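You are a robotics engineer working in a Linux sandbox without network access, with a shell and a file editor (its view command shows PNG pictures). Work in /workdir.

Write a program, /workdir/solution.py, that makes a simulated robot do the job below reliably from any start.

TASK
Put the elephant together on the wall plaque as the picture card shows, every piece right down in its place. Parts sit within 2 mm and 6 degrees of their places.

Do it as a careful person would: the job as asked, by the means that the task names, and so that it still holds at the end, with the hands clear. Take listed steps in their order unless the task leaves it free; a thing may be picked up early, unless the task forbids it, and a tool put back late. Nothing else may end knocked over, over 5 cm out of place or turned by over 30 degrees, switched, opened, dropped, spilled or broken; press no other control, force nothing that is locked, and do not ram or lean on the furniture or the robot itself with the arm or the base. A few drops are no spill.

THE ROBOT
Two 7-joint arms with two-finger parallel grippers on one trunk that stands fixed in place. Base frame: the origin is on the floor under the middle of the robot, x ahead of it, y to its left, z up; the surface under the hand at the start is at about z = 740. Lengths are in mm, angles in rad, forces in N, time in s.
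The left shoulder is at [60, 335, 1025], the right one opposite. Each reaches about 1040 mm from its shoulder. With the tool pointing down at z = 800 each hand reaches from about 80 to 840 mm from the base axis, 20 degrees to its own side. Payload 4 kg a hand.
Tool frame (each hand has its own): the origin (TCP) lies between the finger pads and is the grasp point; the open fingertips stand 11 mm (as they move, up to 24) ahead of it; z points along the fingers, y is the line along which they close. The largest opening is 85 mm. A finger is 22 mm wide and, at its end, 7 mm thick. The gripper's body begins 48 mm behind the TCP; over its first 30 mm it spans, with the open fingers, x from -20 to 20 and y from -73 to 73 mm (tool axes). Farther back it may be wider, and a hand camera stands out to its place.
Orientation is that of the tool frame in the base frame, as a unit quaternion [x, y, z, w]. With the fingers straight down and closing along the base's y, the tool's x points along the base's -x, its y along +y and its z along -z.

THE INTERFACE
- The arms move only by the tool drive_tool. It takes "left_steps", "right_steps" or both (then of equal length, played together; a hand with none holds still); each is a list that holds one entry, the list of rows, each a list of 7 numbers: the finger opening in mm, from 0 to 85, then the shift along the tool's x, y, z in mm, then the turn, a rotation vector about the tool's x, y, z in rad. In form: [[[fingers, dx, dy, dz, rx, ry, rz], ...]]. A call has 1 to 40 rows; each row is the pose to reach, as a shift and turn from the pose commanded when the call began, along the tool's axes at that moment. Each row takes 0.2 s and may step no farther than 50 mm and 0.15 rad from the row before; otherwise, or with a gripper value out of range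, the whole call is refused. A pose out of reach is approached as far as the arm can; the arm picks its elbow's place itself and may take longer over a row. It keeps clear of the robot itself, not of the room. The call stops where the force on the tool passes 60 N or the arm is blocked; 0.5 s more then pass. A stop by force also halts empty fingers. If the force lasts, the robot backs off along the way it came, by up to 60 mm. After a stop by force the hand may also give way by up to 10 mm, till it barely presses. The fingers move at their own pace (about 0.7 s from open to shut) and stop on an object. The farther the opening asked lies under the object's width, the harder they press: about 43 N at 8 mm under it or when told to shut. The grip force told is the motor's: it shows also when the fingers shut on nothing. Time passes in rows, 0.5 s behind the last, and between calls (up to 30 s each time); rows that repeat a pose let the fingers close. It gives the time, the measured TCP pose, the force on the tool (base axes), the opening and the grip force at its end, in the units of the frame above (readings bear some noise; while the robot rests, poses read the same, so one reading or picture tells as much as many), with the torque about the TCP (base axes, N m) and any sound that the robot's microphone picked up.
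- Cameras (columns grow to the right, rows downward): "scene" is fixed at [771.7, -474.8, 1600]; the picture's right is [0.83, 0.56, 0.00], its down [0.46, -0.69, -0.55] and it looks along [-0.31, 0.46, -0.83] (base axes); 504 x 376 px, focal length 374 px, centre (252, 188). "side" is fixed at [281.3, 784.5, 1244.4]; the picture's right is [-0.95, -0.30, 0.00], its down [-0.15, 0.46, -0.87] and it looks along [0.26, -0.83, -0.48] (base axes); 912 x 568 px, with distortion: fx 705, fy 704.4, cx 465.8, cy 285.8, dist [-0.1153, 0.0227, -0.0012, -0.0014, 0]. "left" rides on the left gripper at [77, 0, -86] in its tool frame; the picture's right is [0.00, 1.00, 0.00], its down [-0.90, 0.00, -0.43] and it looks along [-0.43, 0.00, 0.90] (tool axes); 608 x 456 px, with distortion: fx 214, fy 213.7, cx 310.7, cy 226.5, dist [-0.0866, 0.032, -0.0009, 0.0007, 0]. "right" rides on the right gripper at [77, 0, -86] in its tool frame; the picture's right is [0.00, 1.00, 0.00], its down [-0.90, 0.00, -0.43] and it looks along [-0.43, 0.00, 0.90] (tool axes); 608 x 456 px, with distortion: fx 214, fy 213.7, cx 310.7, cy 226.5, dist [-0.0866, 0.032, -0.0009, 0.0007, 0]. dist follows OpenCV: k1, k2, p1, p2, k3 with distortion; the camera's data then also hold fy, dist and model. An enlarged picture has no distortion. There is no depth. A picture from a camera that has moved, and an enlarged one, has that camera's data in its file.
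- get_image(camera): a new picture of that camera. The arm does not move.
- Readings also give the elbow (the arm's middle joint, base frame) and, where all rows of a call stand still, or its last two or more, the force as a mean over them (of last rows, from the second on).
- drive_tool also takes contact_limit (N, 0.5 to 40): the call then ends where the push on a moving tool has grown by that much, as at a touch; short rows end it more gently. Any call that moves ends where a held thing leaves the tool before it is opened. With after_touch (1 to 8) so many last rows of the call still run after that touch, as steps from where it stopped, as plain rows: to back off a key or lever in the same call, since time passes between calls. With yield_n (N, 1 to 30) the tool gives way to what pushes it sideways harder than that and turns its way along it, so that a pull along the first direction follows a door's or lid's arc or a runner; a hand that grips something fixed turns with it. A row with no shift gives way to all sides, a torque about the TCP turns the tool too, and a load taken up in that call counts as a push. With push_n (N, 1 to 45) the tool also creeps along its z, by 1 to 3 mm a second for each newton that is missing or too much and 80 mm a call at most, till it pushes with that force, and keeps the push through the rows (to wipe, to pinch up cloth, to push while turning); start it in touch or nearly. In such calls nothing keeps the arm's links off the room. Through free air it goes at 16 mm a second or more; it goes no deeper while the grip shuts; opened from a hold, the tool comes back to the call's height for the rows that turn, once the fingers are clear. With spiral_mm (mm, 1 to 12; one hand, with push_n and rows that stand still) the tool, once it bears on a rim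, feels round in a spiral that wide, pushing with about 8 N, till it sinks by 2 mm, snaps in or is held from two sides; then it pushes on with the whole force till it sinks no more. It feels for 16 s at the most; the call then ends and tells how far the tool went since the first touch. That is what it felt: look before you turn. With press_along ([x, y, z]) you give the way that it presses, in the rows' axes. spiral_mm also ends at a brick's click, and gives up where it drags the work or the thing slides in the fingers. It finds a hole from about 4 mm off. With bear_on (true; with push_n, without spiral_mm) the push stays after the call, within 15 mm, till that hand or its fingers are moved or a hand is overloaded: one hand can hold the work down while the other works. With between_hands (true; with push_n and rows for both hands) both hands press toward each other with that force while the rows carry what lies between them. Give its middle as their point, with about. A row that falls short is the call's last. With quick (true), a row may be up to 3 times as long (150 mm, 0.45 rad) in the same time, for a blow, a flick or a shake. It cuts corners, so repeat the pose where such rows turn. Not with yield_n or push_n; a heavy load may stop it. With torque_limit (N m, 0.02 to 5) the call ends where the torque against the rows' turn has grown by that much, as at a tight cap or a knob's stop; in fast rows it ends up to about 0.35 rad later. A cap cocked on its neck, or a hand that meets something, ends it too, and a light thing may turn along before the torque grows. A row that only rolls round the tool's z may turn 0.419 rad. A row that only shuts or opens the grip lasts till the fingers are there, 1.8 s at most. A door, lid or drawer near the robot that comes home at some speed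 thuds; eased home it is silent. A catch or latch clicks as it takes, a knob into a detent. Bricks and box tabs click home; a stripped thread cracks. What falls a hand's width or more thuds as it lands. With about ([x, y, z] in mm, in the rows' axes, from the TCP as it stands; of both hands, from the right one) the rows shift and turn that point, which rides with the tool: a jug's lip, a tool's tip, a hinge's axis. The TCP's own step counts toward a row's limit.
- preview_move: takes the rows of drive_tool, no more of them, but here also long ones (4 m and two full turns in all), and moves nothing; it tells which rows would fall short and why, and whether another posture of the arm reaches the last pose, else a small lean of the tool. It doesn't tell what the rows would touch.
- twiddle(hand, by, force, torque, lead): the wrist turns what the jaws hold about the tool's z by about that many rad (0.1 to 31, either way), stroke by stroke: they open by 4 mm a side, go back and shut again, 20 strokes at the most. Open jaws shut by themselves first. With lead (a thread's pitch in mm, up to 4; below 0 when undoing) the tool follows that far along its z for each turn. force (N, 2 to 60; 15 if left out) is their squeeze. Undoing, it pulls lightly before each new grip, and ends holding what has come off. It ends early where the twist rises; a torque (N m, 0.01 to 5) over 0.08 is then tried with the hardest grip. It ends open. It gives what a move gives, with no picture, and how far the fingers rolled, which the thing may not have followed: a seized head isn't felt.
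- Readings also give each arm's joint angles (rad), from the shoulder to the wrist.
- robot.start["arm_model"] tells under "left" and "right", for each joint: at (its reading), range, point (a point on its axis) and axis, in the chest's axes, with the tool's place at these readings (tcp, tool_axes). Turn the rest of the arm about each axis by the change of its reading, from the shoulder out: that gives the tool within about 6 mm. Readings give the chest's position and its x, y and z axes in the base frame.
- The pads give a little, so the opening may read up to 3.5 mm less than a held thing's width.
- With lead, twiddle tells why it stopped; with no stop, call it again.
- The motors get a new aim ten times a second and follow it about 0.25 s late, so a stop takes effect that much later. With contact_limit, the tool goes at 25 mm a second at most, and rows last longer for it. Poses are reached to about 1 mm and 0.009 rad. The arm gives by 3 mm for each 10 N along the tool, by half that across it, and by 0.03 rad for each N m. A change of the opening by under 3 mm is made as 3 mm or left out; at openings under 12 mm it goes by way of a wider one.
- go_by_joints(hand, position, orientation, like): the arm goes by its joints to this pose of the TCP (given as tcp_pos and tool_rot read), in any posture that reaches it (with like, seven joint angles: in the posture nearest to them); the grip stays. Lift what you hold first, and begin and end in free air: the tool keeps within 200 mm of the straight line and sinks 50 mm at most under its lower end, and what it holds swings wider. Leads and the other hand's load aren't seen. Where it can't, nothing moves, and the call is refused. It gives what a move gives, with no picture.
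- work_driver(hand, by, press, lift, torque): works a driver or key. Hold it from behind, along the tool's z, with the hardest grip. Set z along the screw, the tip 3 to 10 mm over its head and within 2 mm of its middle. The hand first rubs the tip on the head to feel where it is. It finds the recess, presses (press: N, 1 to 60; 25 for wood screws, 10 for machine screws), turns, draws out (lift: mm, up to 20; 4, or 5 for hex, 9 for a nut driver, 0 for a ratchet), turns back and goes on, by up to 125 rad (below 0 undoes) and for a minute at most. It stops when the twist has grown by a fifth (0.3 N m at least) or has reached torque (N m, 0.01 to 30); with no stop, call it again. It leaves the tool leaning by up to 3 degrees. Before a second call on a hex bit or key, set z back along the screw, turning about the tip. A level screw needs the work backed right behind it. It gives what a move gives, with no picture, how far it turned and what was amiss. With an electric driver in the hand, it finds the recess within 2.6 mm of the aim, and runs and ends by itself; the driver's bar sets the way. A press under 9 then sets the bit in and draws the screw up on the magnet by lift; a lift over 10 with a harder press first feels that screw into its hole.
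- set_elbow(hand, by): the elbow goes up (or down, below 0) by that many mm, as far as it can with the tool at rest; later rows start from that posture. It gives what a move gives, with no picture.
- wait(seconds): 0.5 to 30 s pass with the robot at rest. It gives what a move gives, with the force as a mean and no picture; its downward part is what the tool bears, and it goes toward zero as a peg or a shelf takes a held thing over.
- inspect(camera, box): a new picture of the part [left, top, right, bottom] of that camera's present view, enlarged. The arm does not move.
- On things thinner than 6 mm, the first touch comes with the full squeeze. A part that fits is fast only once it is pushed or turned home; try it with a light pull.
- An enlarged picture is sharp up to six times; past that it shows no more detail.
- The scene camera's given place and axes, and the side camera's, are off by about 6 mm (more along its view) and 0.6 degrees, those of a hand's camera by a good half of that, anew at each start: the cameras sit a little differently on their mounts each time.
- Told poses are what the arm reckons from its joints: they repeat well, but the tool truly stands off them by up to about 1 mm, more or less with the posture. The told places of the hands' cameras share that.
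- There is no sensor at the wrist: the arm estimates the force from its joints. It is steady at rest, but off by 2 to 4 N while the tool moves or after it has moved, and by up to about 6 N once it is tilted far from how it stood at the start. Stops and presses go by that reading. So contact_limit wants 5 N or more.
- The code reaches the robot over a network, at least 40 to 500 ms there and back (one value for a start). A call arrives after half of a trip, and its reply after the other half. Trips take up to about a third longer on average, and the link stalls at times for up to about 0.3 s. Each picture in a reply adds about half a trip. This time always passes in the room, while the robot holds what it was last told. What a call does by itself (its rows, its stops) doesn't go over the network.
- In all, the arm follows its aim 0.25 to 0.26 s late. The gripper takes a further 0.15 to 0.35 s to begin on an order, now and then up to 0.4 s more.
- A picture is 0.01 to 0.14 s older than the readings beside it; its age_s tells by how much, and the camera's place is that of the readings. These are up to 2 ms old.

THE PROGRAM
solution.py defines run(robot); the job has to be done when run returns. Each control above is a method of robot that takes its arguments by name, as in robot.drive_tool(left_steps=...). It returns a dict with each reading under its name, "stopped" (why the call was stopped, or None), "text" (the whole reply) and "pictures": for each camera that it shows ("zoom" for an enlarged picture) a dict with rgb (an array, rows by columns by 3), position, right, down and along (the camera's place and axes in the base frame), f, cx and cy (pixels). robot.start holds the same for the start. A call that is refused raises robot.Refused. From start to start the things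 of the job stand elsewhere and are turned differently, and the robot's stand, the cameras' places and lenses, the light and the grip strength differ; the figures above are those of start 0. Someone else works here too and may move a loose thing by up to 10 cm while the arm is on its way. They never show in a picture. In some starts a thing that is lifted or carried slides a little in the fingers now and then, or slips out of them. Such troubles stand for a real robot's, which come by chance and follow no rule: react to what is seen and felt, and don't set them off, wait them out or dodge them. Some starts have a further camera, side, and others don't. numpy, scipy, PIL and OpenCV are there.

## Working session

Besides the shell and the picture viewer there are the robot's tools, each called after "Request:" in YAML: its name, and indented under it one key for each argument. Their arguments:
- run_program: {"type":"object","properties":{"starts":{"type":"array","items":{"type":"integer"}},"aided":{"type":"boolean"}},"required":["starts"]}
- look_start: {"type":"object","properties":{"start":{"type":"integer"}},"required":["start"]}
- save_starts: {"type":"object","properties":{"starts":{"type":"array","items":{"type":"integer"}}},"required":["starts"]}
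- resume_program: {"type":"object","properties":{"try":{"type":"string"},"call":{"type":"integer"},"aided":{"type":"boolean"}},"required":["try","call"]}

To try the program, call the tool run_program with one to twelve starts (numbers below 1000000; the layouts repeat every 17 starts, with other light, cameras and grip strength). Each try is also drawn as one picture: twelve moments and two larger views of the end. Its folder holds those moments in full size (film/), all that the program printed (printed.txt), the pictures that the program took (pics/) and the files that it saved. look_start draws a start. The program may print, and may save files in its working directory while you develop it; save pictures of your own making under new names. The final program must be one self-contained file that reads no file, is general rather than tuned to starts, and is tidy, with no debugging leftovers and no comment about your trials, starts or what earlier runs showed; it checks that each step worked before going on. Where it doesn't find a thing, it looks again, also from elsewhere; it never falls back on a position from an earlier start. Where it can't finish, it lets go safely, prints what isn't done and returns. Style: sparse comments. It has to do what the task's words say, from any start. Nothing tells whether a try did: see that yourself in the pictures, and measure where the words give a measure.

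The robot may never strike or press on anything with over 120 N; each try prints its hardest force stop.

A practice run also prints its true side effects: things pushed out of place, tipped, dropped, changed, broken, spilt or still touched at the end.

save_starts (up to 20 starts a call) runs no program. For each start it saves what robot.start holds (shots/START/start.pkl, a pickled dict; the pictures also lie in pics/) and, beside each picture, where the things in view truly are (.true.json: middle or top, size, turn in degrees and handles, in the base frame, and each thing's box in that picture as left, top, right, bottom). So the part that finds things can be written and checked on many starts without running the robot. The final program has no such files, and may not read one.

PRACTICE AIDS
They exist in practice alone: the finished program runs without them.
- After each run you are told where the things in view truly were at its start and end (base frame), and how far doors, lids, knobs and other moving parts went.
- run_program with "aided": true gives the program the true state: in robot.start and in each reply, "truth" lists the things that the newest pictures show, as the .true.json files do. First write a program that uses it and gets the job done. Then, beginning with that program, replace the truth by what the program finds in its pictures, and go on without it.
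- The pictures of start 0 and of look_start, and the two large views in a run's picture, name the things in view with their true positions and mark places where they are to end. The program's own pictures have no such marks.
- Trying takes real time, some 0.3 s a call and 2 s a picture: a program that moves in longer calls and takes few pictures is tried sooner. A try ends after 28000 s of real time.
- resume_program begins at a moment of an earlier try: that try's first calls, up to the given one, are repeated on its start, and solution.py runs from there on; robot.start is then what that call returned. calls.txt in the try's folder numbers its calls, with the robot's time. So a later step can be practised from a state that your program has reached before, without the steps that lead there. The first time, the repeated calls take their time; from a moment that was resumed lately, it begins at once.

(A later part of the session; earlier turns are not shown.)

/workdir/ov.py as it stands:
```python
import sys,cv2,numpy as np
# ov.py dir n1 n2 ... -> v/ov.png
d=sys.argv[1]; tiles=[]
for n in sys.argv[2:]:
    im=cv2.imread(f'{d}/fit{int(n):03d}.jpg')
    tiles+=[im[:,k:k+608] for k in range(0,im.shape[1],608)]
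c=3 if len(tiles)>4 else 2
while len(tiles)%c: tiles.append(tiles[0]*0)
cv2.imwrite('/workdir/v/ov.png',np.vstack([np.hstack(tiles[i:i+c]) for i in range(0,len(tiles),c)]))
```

View /workdir/v/ov.png

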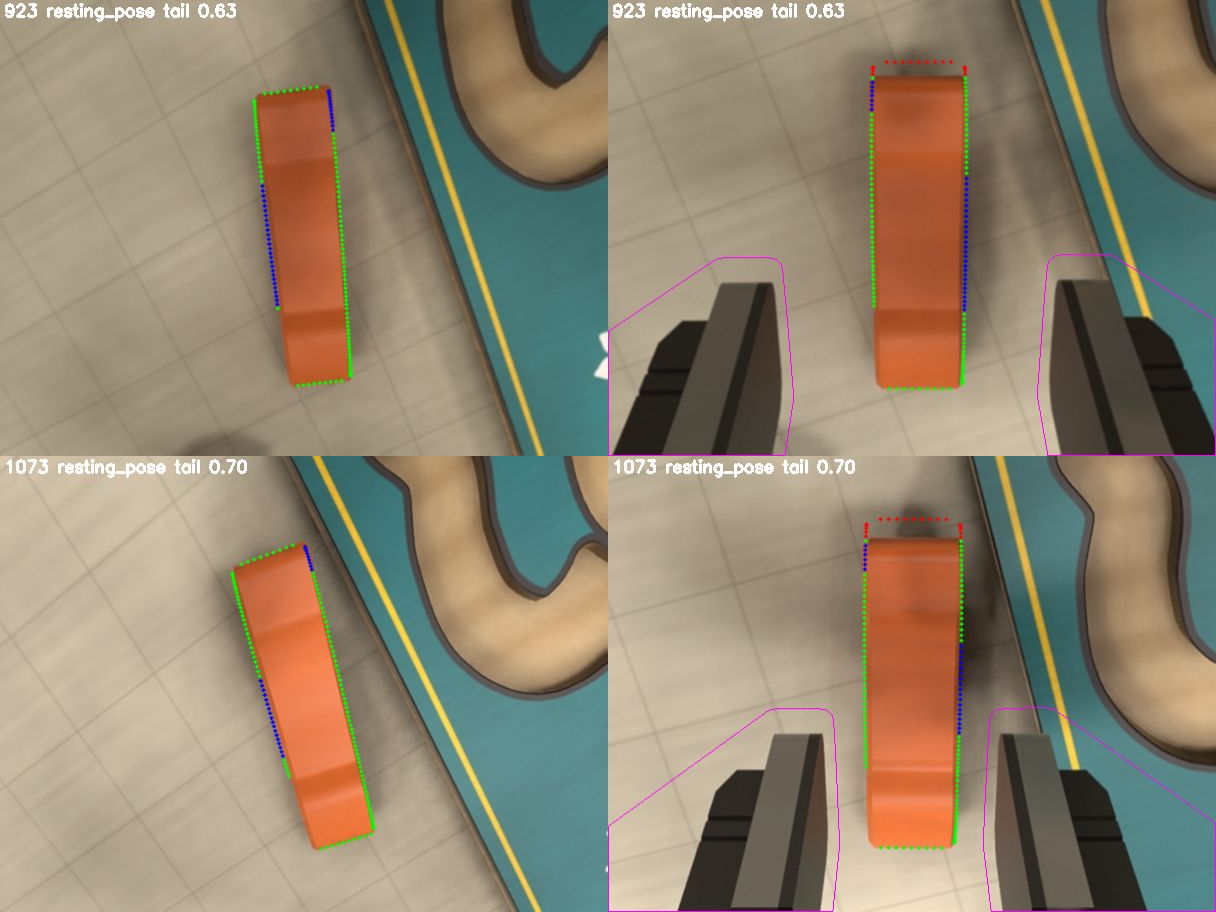

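```bash
cd /workdir; for s in 6 7; do grep -B1 "seat_in mirror" runs/011_start$s/log.txt | grep fit | cut -c1-80; grep -B1 "plan mirror" runs/011_start$s/log.txt | grep fit | cut -c1-80; done; grep -B1 "seat_in ear" runs/011_start*/log.txt | grep fit | cut -c1-100
```

```text
   fit453 track_plaque plaque pics [103] share 0.99 -> [641.   -9.6 759.5] yaw -
   fit454 seat_in mirror boss pics [102, 103] share 0.40 -> [654.9 -34.6 769.2] 
   fit457 resting_pose mirror boss pics [102, 103] share 0.65 -> [654.9 -34.5 76
   fit477 seat_in mirror boss pics [105, 106] share 0.71 -> [654.7 -34.7 769.8] 
   fit480 resting_pose mirror boss pics [105, 106] share 0.72 -> [655.1 -34.6 76
   fit239 track_plaque plaque pics [97] share 1.00 -> [590.4  90.2 759.8] yaw -9
   fit240 seat_in mirror boss pics [96, 97] share 0.59 -> [603.2  64.8 768.7] ya
   fit243 resting_pose mirror boss pics [96, 97] share 0.59 -> [603.2  64.8 768.
   fit244 track_plaque plaque pics [98] share 1.00 -> [590.6  90.5 759.7] yaw -9
   fit245 seat_in mirror boss pics [97, 98] share 0.80 -> [603.5  65.  769.5] ya
   fit247 resting_pose mirror boss pics [97, 98] share 0.68 -> [599.1  68.9 773.
   fit259 seat_in mirror boss pics [100, 101] share 0.47 -> [603.3  65.2 769.9] 
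   fit262 resting_pose mirror boss pics [100, 101] share 0.53 -> [603.5  65.2 76
   fit264 track_plaque plaque pics [103] share 1.00 -> [590.3  90.4 759.8] yaw -
   fit265 seat_in mirror boss pics [102, 103] share 0.82 -> [603.2  64.9 770.1] 
   fit268 resting_pose mirror boss pics [102, 103] share 0.80 -> [603.2  65.  77
runs/011_start1/log.txt-   fit199 track_plaque plaque pics [79] share 0.99 -> [590.2  39.9 759.9] ya
runs/011_start1/log.txt:   fit200 seat_in ear pics [78, 79] share 0.88 -> [617.5  73.2 771.2] yaw -9
runs/011_start1/log.txt-   fit203 resting_pose ear pics [78, 79] share 0.87 -> [617.5  73.2 771.3] y
runs/011_start1/log.txt:   fit321 seat_in ear pics [103, 104] share 0.66 -> [618.   73.4 771.3] yaw 
runs/011_start1/log.txt-   fit324 resting_pose ear pics [103, 104] share 0.66 -> [618.   73.4 771.3]
runs/011_start13/log.txt-   fit180 track_plaque plaque pics [77] share 0.99 -> [589.8  40.1 759.2] y
runs/011_start13/log.txt:   fit181 seat_in ear pics [76, 77] share 0.85 -> [617.1  73.6 770.7] yaw -
runs/011_start13/log.txt-   fit184 resting_pose ear pics [76, 77] share 0.85 -> [617.1  73.7 770.7] 
runs/011_start13/log.txt:   fit299 seat_in ear pics [107, 108] share 0.71 -> [617.5  73.6 770.2] yaw
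runs/011_start13/log.txt-   fit302 resting_pose ear pics [107, 108] share 0.71 -> [617.5  73.6 770.2
runs/011_start15/log.txt-   fit3022 track_plaque plaque pics [215] share 1.00 -> [641.   39.  760.4]
runs/011_start15/log.txt:   fit3023 seat_in ear pics [214, 215] share 0.95 -> [668.4  72.2 771.7] ya
runs/011_start15/log.txt:   fit3033 seat_in ear pics [217, 218] share 0.73 -> [669.   72.1 771.9] ya
runs/011_start15/log.txt-   fit3036 resting_pose ear pics [217, 218] share 0.73 -> [669.   72.1 771.
runs/011_start15/log.txt:   fit4324 seat_in ear pics [345, 346] share 0.60 -> [667.2  74.9 771.9] ya
runs/011_start15/log.txt-   fit4327 resting_pose ear pics [345, 346] share 0.60 -> [667.2  74.9 771.
runs/011_start15/log.txt-   fit4329 track_plaque plaque pics [348] share 0.96 -> [639.7  41.3 760.8]
runs/011_start15/log.txt:   fit4330 seat_in ear pics [347, 348] share 0.89 -> [667.1  75.6 772.4] ya
runs/011_start15/log.txt-   fit4333 resting_pose ear pics [347, 348] share 0.89 -> [667.1  75.6 772.
runs/011_start15/log.txt:   fit5732 seat_in ear pics [460, 461] share 0.61 -> [667.2  74.8 771.9] ya
runs/011_start15/log.txt-   fit5735 resting_pose ear pics [460, 461] share 0.60 -> [667.2  74.8 771.
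runs/011_start6/log.txt-   fit389 track_plaque plaque pics [85] share 0.99 -> [641.   -9.1 759.6] ya
runs/011_start6/log.txt:   fit390 seat_in ear pics [84, 85] share 0.92 -> [668.7  24.8 771. ] yaw -9
runs/011_start6/log.txt:   fit470 seat_in ear pics [105, 106] share 0.52 -> [669.1  24.1 770.8] yaw 
runs/011_start6/log.txt-   fit473 resting_pose ear pics [105, 106] share 0.51 -> [669.2  24.1 770.8]
runs/011_start6/log.txt-   fit475 track_plaque plaque pics [108] share 0.97 -> [641.2  -9.7 759.4] y
runs/011_start6/log.txt:   fit476 seat_in ear pics [107, 108] share 0.91 -> [668.9  24.  770.7] yaw 
runs/011_start7/log.txt-   fit173 track_plaque plaque pics [79] share 0.98 -> [590.4  89.5 759.9] ya
runs/011_start7/log.txt:   fit174 seat_in ear pics [78, 79] share 0.84 -> [618.  123.5 771.2] yaw -9
runs/011_start7/log.txt-   fit177 resting_pose ear pics [78, 79] share 0.85 -> [618.  123.5 771.2] y
runs/011_start7/log.txt:   fit255 seat_in ear pics [100, 101] share 0.63 -> [618.3 124.3 770.4] yaw 
runs/011_start7/log.txt-   fit258 resting_pose ear pics [100, 101] share 0.63 -> [618.3 124.3 770.4]
runs/011_start8/log.txt-   fit172 track_plaque plaque pics [75] share 0.99 -> [590.6  40.6 759.7] ya
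runs/011_start8/log.txt:   fit173 seat_in ear pics [74, 75] share 0.92 -> [618.4  73.8 771. ] yaw -9
runs/011_start8/log.txt:   fit690 seat_in ear pics [151, 152] share 0.62 -> [618.7  73.2 770.9] yaw 
runs/011_start8/log.txt-   fit693 resting_pose ear pics [151, 152] share 0.62 -> [618.7  73.2 770.9]
```

```bash
cd /workdir; python3 ov.py runs/011_start6 454 477 470
```

```text
(no output)
```

View /workdir/v/ov.png

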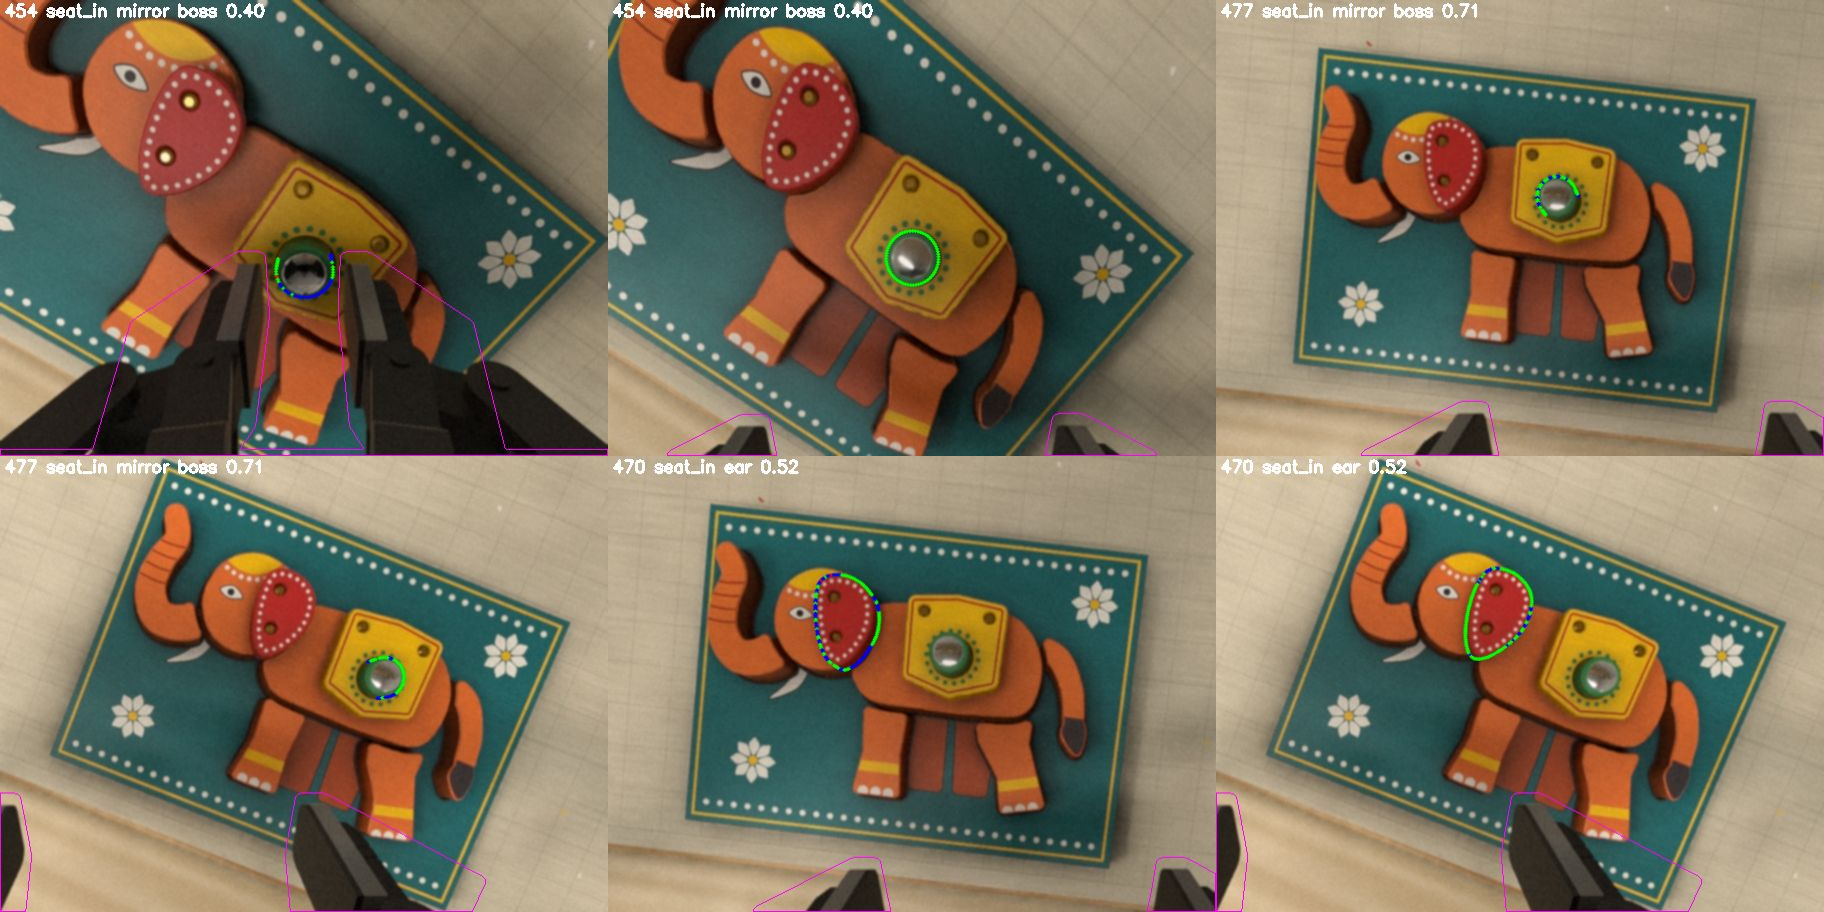

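```bash
cd /workdir; grep -E "fit[0-9]+ (resting_pose|see_grip) mirror" runs/011_start8/log.txt | awk '{print $1,$2,$6,$7,$8,$9,$10,$11,$12,$13,$14,$15,$16,$17,$18}' | awk 'NR%1==0' | grep -E "see_grip|, " | head -30; grep -B1 "plan mirror" runs/011_start8/log.txt | cut -c1-120
```

```text
fit219 resting_pose [85, 86] share 0.00 -> [ 461.3 -147. 748.3] yaw -95.0 tilt 89.3
fit220 resting_pose [85, 86] share 0.00 -> [ 461.3 -147. 748.3] yaw -95.0 tilt 89.5
fit221 resting_pose [85, 86] share 0.00 -> [ 461.3 -146.9 748.4] yaw -94.9 tilt 90.0
fit280 resting_pose [89, 90] share 0.82 -> [435.1 -93.5 751.6] yaw -123.5 tilt 92.0 d
fit281 resting_pose [89, 90] share 0.80 -> [435.2 -93.5 751.5] yaw -123.4 tilt 92.7 d
fit282 resting_pose [89, 90] share 0.82 -> [435.8 -94. 749.9] yaw -124.3 tilt 90.0 d
fit283 see_grip [91] share 1.00 -> [436.4 -94.7 802. ] yaw -123.7 tilt 90.2 d
fit317 resting_pose [92, 93] share 0.87 -> [ 519.2 -135. 758.5] yaw -90.3 tilt 90.4
fit318 resting_pose [92, 93] share 0.83 -> [ 519.2 -135. 758.1] yaw -89.6 tilt 87.7
fit319 resting_pose [92, 93] share 0.86 -> [ 519.4 -135. 758.2] yaw -90.4 tilt 90.0
fit320 resting_pose [92, 94] share 0.87 -> [ 519.2 -134.9 758.1] yaw -89.1 tilt 88.4
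fit321 resting_pose [92, 94] share 0.84 -> [ 519.3 -134.9 758.1] yaw -89.6 tilt 88.5
fit322 resting_pose [92, 94] share 0.80 -> [ 519.5 -134.9 758. ] yaw -90.2 tilt
fit323 resting_pose [92, 95] share 0.87 -> [ 519.4 -134.9 757.7] yaw -84.5 tilt 88.0
fit324 resting_pose [92, 95] share 0.86 -> [ 519.4 -134.9 757.7] yaw -69.8 tilt 87.9
fit325 resting_pose [92, 95] share 0.86 -> [ 519.6 -134.9 757.8] yaw -90.3 tilt 90.0
fit326 resting_pose [92, 96] share 0.87 -> [ 519.4 -135. 758. ] yaw -37.2 tilt
fit327 resting_pose [92, 96] share 0.83 -> [ 519.4 -135. 757.7] yaw -13.0 tilt 87.2
fit328 resting_pose [92, 96] share 0.67 -> [ 519.6 -135. 757.8] yaw -90.8 tilt 90.0
fit329 resting_pose [92, 97] share 0.72 -> [ 519.4 -134.8 758.1] yaw 82.5 tilt 89.5
fit330 resting_pose [92, 97] share 0.86 -> [ 519.3 -134.8 758.1] yaw 84.3 tilt 88.2
fit331 resting_pose [92, 97] share 0.77 -> [ 519.5 -134.8 758. ] yaw 89.9 tilt
fit332 resting_pose [92, 98] share 0.87 -> [ 519.1 -134.9 758.3] yaw 88.4 tilt 88.1
fit333 resting_pose [92, 98] share 0.87 -> [ 519.1 -134.8 758.3] yaw 89.4 tilt 88.0
fit334 resting_pose [92, 98] share 0.69 -> [ 519.3 -134.8 758.2] yaw 89.9 tilt 90.0
fit335 resting_pose [92, 99] share 0.87 -> [ 519.2 -134.8 758.1] yaw 90.2 tilt 87.9
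fit336 resting_pose [92, 99] share 0.87 -> [ 519.2 -134.9 758.2] yaw 90.9 tilt 88.1
fit337 resting_pose [92, 99] share 0.70 -> [ 519.5 -134.9 758. ] yaw 89.9 tilt
fit338 resting_pose [92, 100] share 0.86 -> [ 519.5 -134.9 757.8] yaw 90.6 tilt 88.5
fit339 resting_pose [92, 100] share 0.86 -> [ 519.5 -134.9 757.6] yaw 92.5 tilt 87.8
 seat_in saddle cloth seated True rel [ 0.32  0.51 -0.  ] [ 0.01 -0.17  0.09] cpu 0.1
 plan mirror boss left cost 4.2 gcost 3 w 20.0 open 42 pitch 17 target [611.  16. 809.] cpu 0.0
--
 spot_pieces mirror boss: [ 461.3 -146.9  748.4] yaw -94.9 tilt 90.0 cpu 0.9
 plan mirror boss left cost 8.5 gcost 7 w 20.0 open 42 pitch 40 target [515. -98. 779.] cpu 0.1
--
 spot_pieces  cpu 0.0
 plan mirror boss none cpu 0.0
--
 spot_pieces mirror boss: [436.2 -94.5 749.2] yaw -123.9 tilt 90.0 cpu 0.8
 plan mirror boss right cost 8.4 gcost 7 w 20.0 open 42 pitch 40 target [ 525. -124.  779.] cpu 0.1
   preview right hand would fall short: row 5, 6, 7, 8, 9, 10 (row 5: joint 6, 7 at its end (1 is at the shoulder); shor
 plan mirror boss right cost 7.4 gcost 6 w 20.0 open 42 pitch 90 target [ 510. -135.  778.] cpu 0.0
--
  c260 t400.8 right move<rise n5  at [ 509.4 -134.9  816.3] miss [-0.2 -0.1 -0.1] [-0.  0. -0.] w0.4 j7 2.3 o26/25.7 F[2
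 plan mirror boss left cost 7.4 gcost 6 w 20.0 open 42 pitch 40 target [ 521. -104.  776.] cpu 0.1
--
 spot_pieces mirror boss: [ 520.3 -134.8  756.7] yaw -90.2 tilt 90.0 cpu 0.9
 plan mirror boss left cost 8.7 gcost 7 w 20.0 open 42 pitch 40 target [ 520. -100.  779.] cpu 0.1
--
   fit319 resting_pose mirror boss pics [92, 93] share 0.86 -> [ 519.4 -135.   758.2] yaw -90.4 tilt 90.0 d [-0.08 -0.25
 plan mirror boss left cost 7.4 gcost 6 w 20.0 open 42 pitch 40 target [ 521. -104.  776.] cpu 0.1
--
   fit322 resting_pose mirror boss pics [92, 94] share 0.80 -> [ 519.5 -134.9  758. ] yaw -90.2 tilt 90.0 d [-0.19 -0.33
 plan mirror boss left cost 7.6 gcost 6 w 20.0 open 42 pitch 40 target [ 523. -106.  776.] cpu 0.1
--
   fit325 resting_pose mirror boss pics [92, 95] share 0.86 -> [ 519.6 -134.9  757.8] yaw -90.3 tilt 90.0 d [-0.24 -0.09
 plan mirror boss left cost 7.7 gcost 6 w 20.0 open 42 pitch 40 target [ 522. -105.  776.] cpu 0.1
--
   fit328 resting_pose mirror boss pics [92, 96] share 0.67 -> [ 519.6 -135.   757.8] yaw -90.8 tilt 90.0 d [-0.28 -0.  
 plan mirror boss left cost 7.5 gcost 6 w 20.0 open 42 pitch 40 target [ 521. -104.  776.] cpu 0.1
--
   fit331 resting_pose mirror boss pics [92, 97] share 0.77 -> [ 519.5 -134.8  758. ] yaw 89.9 tilt 90.0 d [-0.38  0.1  
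 plan mirror boss left cost 7.5 gcost 6 w 20.0 open 42 pitch 40 target [ 523. -106.  776.] cpu 0.1
--
   fit334 resting_pose mirror boss pics [92, 98] share 0.69 -> [ 519.3 -134.8  758.2] yaw 89.9 tilt 90.0 d [-0.2   0.37 
 plan mirror boss left cost 7.6 gcost 6 w 20.0 open 42 pitch 40 target [ 522. -104.  776.] cpu 0.1
--
   fit337 resting_pose mirror boss pics [92, 99] share 0.70 -> [ 519.5 -134.9  758. ] yaw 89.9 tilt 90.0 d [ 0.03  0.47 
 plan mirror boss left cost 7.8 gcost 6 w 20.0 open 42 pitch 40 target [ 523. -105.  776.] cpu 0.1
--
   fit340 resting_pose mirror boss pics [92, 100] share 0.87 -> [ 519.7 -134.9  757.8] yaw 89.8 tilt 90.0 d [ 0.07  0.2 
 plan mirror boss left cost 8.8 gcost 7 w 20.0 open 42 pitch 40 target [ 520. -101.  779.] cpu 0.1
--
   fit343 resting_pose mirror boss pics [92, 101] share 0.86 -> [ 519.6 -134.9  757.9] yaw 89.9 tilt 90.0 d [ 0.14  0.11
 plan mirror boss left cost 7.7 gcost 6 w 20.0 open 42 pitch 40 target [ 522. -105.  776.] cpu 0.1
--
   fit346 resting_pose mirror boss pics [92, 102] share 0.72 -> [ 519.3 -134.8  758.3] yaw 90.0 tilt 90.0 d [ 0.39  0.24
 plan mirror boss left cost 7.6 gcost 6 w 20.0 open 42 pitch 40 target [ 522. -104.  776.] cpu 0.1
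--
 spot_pieces  cpu 0.0
 plan mirror boss none cpu 0.0
--
 spot_pieces mirror boss: [ 500.7 -135.8  756.3] yaw 89.3 tilt 90.0 cpu 0.7
 plan mirror boss right cost 7.5 gcost 6 w 20.0 open 42 pitch 90 target [ 510. -135.  778.] cpu 0.0
--
   fit392 resting_pose mirror boss pics [106, 107] share 0.78 -> [ 500.7 -135.2  757.9] yaw 89.1 tilt 90.0 d [0.05 0.02 
 plan mirror boss right cost 7.6 gcost 6 w 20.0 open 42 pitch 90 target [ 510. -135.  778.] cpu 0.0
--
   fit395 resting_pose mirror boss pics [106, 108] share 0.79 -> [ 500.7 -135.3  757.6] yaw 89.2 tilt 90.0 d [0.07 0.04 
 plan mirror boss right cost 7.6 gcost 6 w 20.0 open 42 pitch 90 target [ 510. -135.  778.] cpu 0.0
--
   fit397 resting_pose mirror boss pics [106, 109] share 0.94 -> [ 500.7 -135.   757.6] yaw -90.8 tilt 90.0 d [ 0.04 -0.
 plan mirror boss right cost 7.4 gcost 6 w 20.0 open 42 pitch 90 target [ 510. -135.  778.] cpu 0.0
--
   fit399 resting_pose mirror boss pics [106, 110] share 0.93 -> [ 500.7 -135.2  757.5] yaw -90.6 tilt 90.0 d [ 0.15 -0.
 plan mirror boss right cost 7.6 gcost 6 w 20.0 open 42 pitch 90 target [ 510. -135.  778.] cpu 0.0
--
   fit401 resting_pose mirror boss pics [106, 111] share 0.85 -> [ 500.7 -135.1  757.7] yaw -90.7 tilt 90.0 d [ 0.1  -0.
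 plan mirror boss right cost 7.4 gcost 6 w 20.0 open 42 pitch 90 target [ 510. -135.  778.] cpu 0.0
--
  c334 t488.5 right move<rise n5  at [ 510.4 -134.8  816.5] miss [-0.1  0.5  0.1] [-0. -0.  0.] w0.4 j7 2.3 o26/25.9 F[1
 plan mirror boss left cost 7.4 gcost 6 w 20.0 open 42 pitch 40 target [ 521. -104.  776.] cpu 0.1
--
 spot_pieces mirror boss: [ 501.3 -134.8  756.1] yaw 91.5 tilt 90.0 cpu 0.7
 plan mirror boss right cost 7.3 gcost 6 w 20.0 open 42 pitch 90 target [ 510. -135.  778.] cpu 0.0
--
 spot_pieces mirror boss: [ 499.9 -135.3  756.3] yaw 91.0 tilt 90.0 cpu 0.8
 plan mirror boss right cost 7.4 gcost 6 w 20.0 open 42 pitch 90 target [ 510. -135.  778.] cpu 0.0
--
  c353 t531.2 right move<rise n5  at [ 510.2 -135.2  816.5] miss [-0.6 -0.4  0.1] [-0.  0. -0.] w0.5 j7 2.1 o26/25.7 F[0
 plan mirror boss left cost 7.4 gcost 6 w 20.0 open 42 pitch 40 target [ 521. -104.  776.] cpu 0.1
--
 spot_pieces mirror boss: [ 520.4 -133.6  756.8] yaw -91.6 tilt 90.0 cpu 0.8
 plan mirror boss left cost 8.6 gcost 7 w 20.0 open 42 pitch 40 target [ 520. -100.  779.] cpu 0.1
--
   fit502 resting_pose mirror boss pics [118, 119] share 0.70 -> [ 519.6 -133.7  758.1] yaw -91.6 tilt 90.0 d [-0.35 -0.
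 plan mirror boss left cost 7.8 gcost 6 w 20.0 open 42 pitch 40 target [ 523. -105.  776.] cpu 0.1
--
   fit505 resting_pose mirror boss pics [118, 120] share 0.67 -> [ 519.5 -133.7  758.1] yaw -91.5 tilt 90.0 d [-0.47 -0.
 plan mirror boss left cost 7.5 gcost 6 w 20.0 open 42 pitch 40 target [ 522. -104.  776.] cpu 0.1
--
   fit508 resting_pose mirror boss pics [118, 121] share 0.69 -> [ 519.7 -133.6  757.9] yaw 88.6 tilt 90.0 d [-0.36  0.2
 plan mirror boss left cost 7.7 gcost 6 w 20.0 open 42 pitch 40 target [ 522. -105.  776.] cpu 0.1
--
   fit511 resting_pose mirror boss pics [118, 122] share 0.65 -> [ 519.5 -133.8  758.2] yaw 87.6 tilt 90.0 d [-0.19  0.2
 plan mirror boss left cost 7.5 gcost 6 w 20.0 open 42 pitch 40 target [ 521. -104.  776.] cpu 0.1
--
   fit514 resting_pose mirror boss pics [118, 123] share 0.72 -> [ 519.5 -133.6  758.2] yaw 88.5 tilt 90.0 d [ 0.25  0.3
 plan mirror boss left cost 7.7 gcost 6 w 20.0 open 42 pitch 40 target [ 523. -106.  776.] cpu 0.1
--
   fit517 resting_pose mirror boss pics [118, 124] share 0.71 -> [ 519.5 -133.6  758.1] yaw 88.4 tilt 90.0 d [ 0.33  0.2
 plan mirror boss left cost 7.7 gcost 6 w 20.0 open 42 pitch 40 target [ 523. -106.  776.] cpu 0.1
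--
   fit520 resting_pose mirror boss pics [118, 125] share 0.66 -> [ 519.4 -133.7  758.2] yaw 88.3 tilt 90.0 d [ 0.47  0.0
 plan mirror boss left cost 7.5 gcost 6 w 20.0 open 42 pitch 40 target [ 522. -105.  776.] cpu 0.1
--
   fit523 resting_pose mirror boss pics [118, 126] share 0.76 -> [ 519.8 -133.6  757.8] yaw -91.6 tilt 90.0 d [ 0.32 -0.
 plan mirror boss left cost 7.6 gcost 6 w 20.0 open 42 pitch 40 target [ 523. -106.  776.] cpu 0.1
--
   fit526 resting_pose mirror boss pics [118, 127] share 0.66 -> [ 519.4 -133.6  758.3] yaw -91.6 tilt 90.0 d [ 0.26 -0.
 plan mirror boss left cost 7.8 gcost 6 w 20.0 open 42 pitch 40 target [ 523. -106.  776.] cpu 0.1
--
   fit529 resting_pose mirror boss pics [118, 128] share 0.69 -> [ 519.5 -133.6  758.1] yaw -91.4 tilt 90.0 d [-0.04 -0.
 plan mirror boss left cost 7.6 gcost 6 w 20.0 open 42 pitch 40 target [ 523. -106.  776.] cpu 0.1
--
 spot_pieces  cpu 0.0
 plan mirror boss none cpu 0.0
--
 spot_pieces mirror boss: [ 519.8 -133.2  756.9] yaw -91.4 tilt 90.0 cpu 0.6
 plan mirror boss left cost 8.5 gcost 7 w 20.0 open 42 pitch 40 target [ 520. -100.  779.] cpu 0.1
--
 spot_pieces mirror boss: [ 520.5 -133.5  756.9] yaw -91.7 tilt 90.0 cpu 0.8
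 plan mirror boss left cost 7.4 gcost 6 w 20.0 open 42 pitch 40 target [ 522. -104.  776.] cpu 0.1
--
   fit609 resting_pose mirror boss pics [133, 134] share 0.88 -> [ 520.  -133.6  757.7] yaw -91.7 tilt 90.0 d [-0.18 -0.
 plan mirror boss left cost 8.6 gcost 7 w 20.0 open 42 pitch 40 target [ 522. -102.  779.] cpu 0.1
--
   fit612 resting_pose mirror boss pics [133, 135] share 0.76 -> [ 519.7 -133.6  758.2] yaw -91.8 tilt 90.0 d [-0.3  -0.
 plan mirror boss left cost 8.7 gcost 7 w 20.0 open 42 pitch 40 target [ 521. -101.  779.] cpu 0.1
--
   fit615 resting_pose mirror boss pics [133, 136] share 0.88 -> [ 519.7 -133.6  758.2] yaw -91.8 tilt 90.0 d [-0.32 -0.
 plan mirror boss left cost 8.8 gcost 7 w 20.0 open 42 pitch 40 target [ 521. -101.  779.] cpu 0.1
--
   fit618 resting_pose mirror boss pics [133, 137] share 0.65 -> [ 519.6 -133.7  758.3] yaw 87.5 tilt 90.0 d [-0.39 -0.0
 plan mirror boss left cost 7.6 gcost 6 w 20.0 open 42 pitch 40 target [ 523. -106.  776.] cpu 0.1
--
   fit621 resting_pose mirror boss pics [133, 138] share 0.88 -> [ 520.  -133.5  757.8] yaw 88.4 tilt 90.0 d [-0.17  0.1
 plan mirror boss left cost 7.5 gcost 6 w 20.0 open 42 pitch 40 target [ 522. -104.  776.] cpu 0.1
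--
  c428 t620.2 left move<rise n6  at [ 522.1 -103.8  818.2] miss [ 0.3 -0.2  0. ] [-0. -0.  0.] w1.2 j7 1.7 o26/25.9 F[1.
 plan mirror boss right cost 1.3 gcost 0 w 20.0 open 42 pitch 0 target [604.  15. 807.] cpu 0.1
--
 spot_pieces mirror boss: [ 510.3 -115.5  747.2] yaw -2.3 tilt 0.0 cpu 0.7
 plan mirror boss right cost 1.3 gcost 0 w 20.0 open 42 pitch 0 target [604.  15. 807.] cpu 0.1
```

```bash
cd /workdir; python3 ov.py runs/011_start8 282 319 397
```

```text
(no output)
```

View /workdir/v/ov.png

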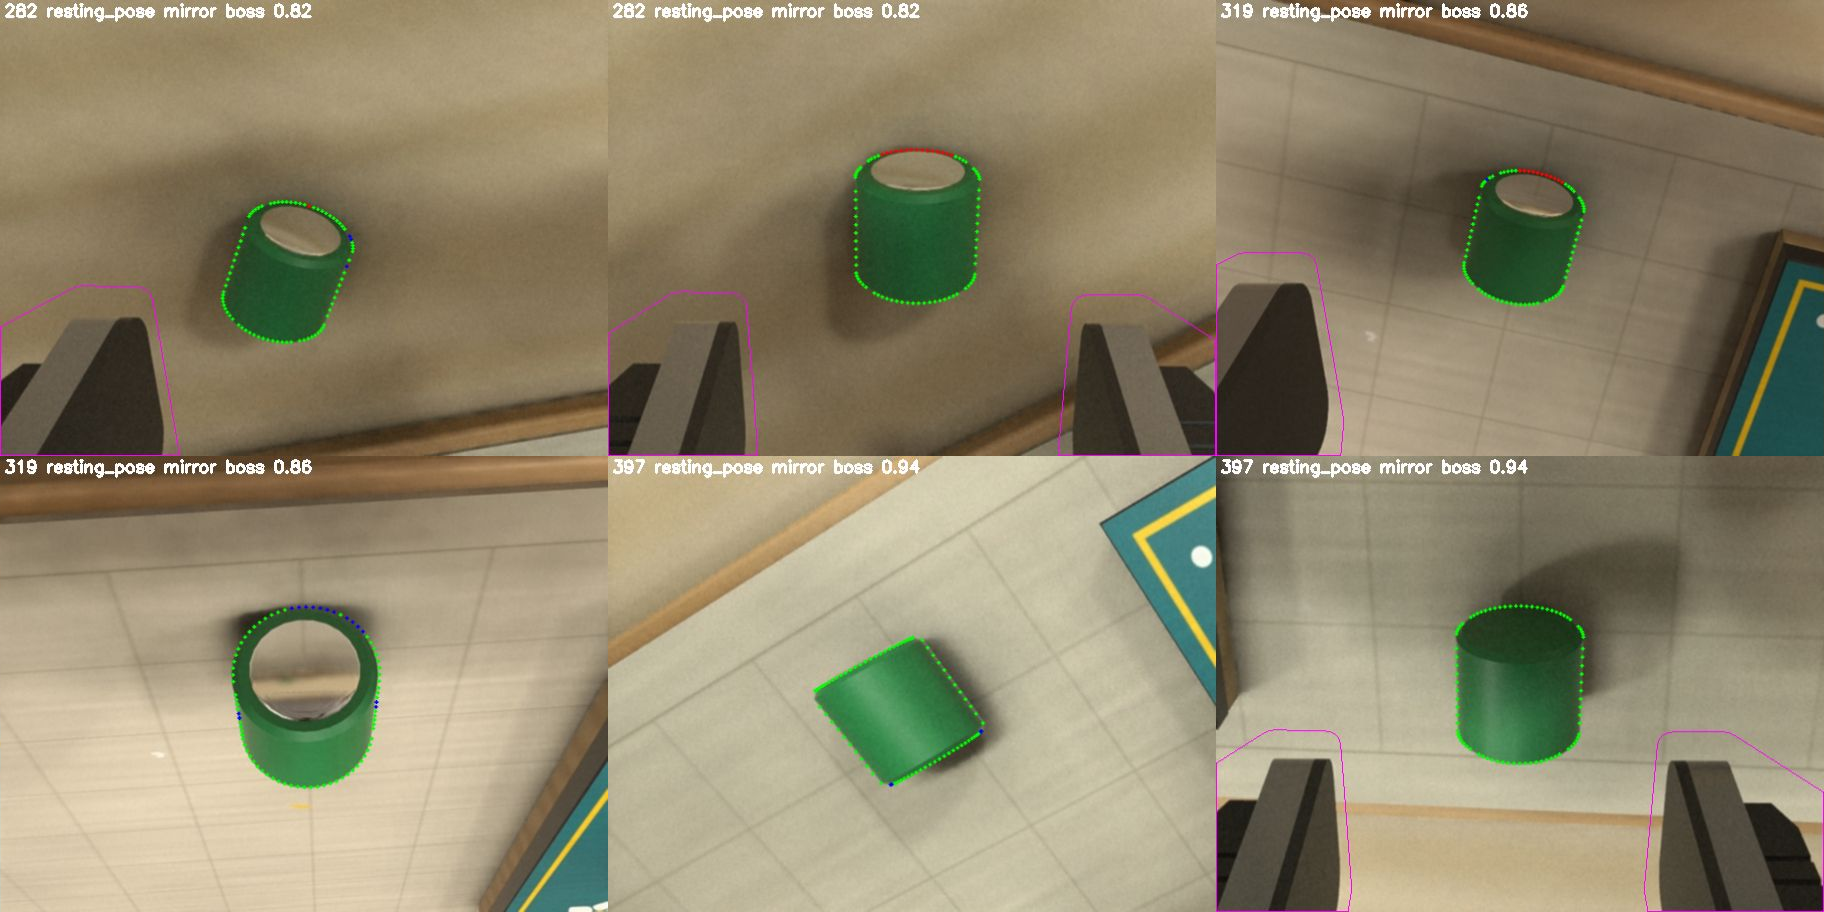

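```bash
cd /workdir; cat tplan.py | head -30; cat ed.py
```

```text
import sys,pickle,time
exec(open('main.py').read())
np.set_printoptions(suppress=True,precision=1,linewidth=200)
class R: start=pickle.load(open('shots/12/start.pkl','rb'))
s=pickle.load(open(sys.argv[1] if len(sys.argv)>1 else 'runs/012_start12/view015.pkl','rb'))
job=Job(R); job.board=s['board']; job.plaque.pose=s['plaque']
for p in job.pieces: p.pose,p.seated=s['pieces'][p.name]
rng=np.random.default_rng(0)
def sides(p):
    h=(p.outline@circle((0,0),1,90).T).max(0)
    from scipy.ndimage import minimum_filter1d
    return circle((0,0),1,90)[h==minimum_filter1d(h,7,mode='wrap')]
for p in job.pieces:
    keep=p.pose; res={}
    for kind in ('side','over'):
        n=0; t=time.process_time(); ks=[]
        for k in range(8):
            if kind=='side':
                d=np.r_[sides(p)[rng.integers(len(sides(p)))],0] if not p.round else np.array([0,1.,0]); A=pose(turn=np.array([UP,np.cross(UP,d),-d]))
            else: A=pose(turn=(math.pi,0,0))
            T=turned(A,rng.uniform(0,6.3)); at=np.r_[keep[:2,3],job.board[2,3]+BOARD_Z]
            T[:3,3]+=at-np.r_[p.centre(T)[:2],apply(T,p.points)[:,2].min()]
            p.pose=T; pick,target=job.plan(p,set())
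            if pick is None: ks.append(f'none{len(job.picks(p,T,job.relief(p)))}')
            else: ks.append(f"{'F' if abs(pick.grasp.tool[2,1])>.9 else 'P'}{round(math.degrees(tilt(target@np.linalg.inv(pick.grasp.tool))))}")
        print(p.name,kind,*ks,f'{(time.process_time()-t)/8:.1f}s')
    p.pose=keep
def sub(f,a,b):
    s=open(f).read(); assert s.count(a)==1,(f,a,s.count(a)); open(f,'w').write(s.replace(a,b))
def between(f,a,b,new):
    s=open(f).read(); i=s.index(a); j=s.index(b,i) if b else len(s); open(f,'w').write(s[:i]+new+s[j:])
A,B,C,D,J,Z=('src/'+n+'.py' for n in('a_head','b_models','c_vision','d_arm','e_job','z_dev'))
```

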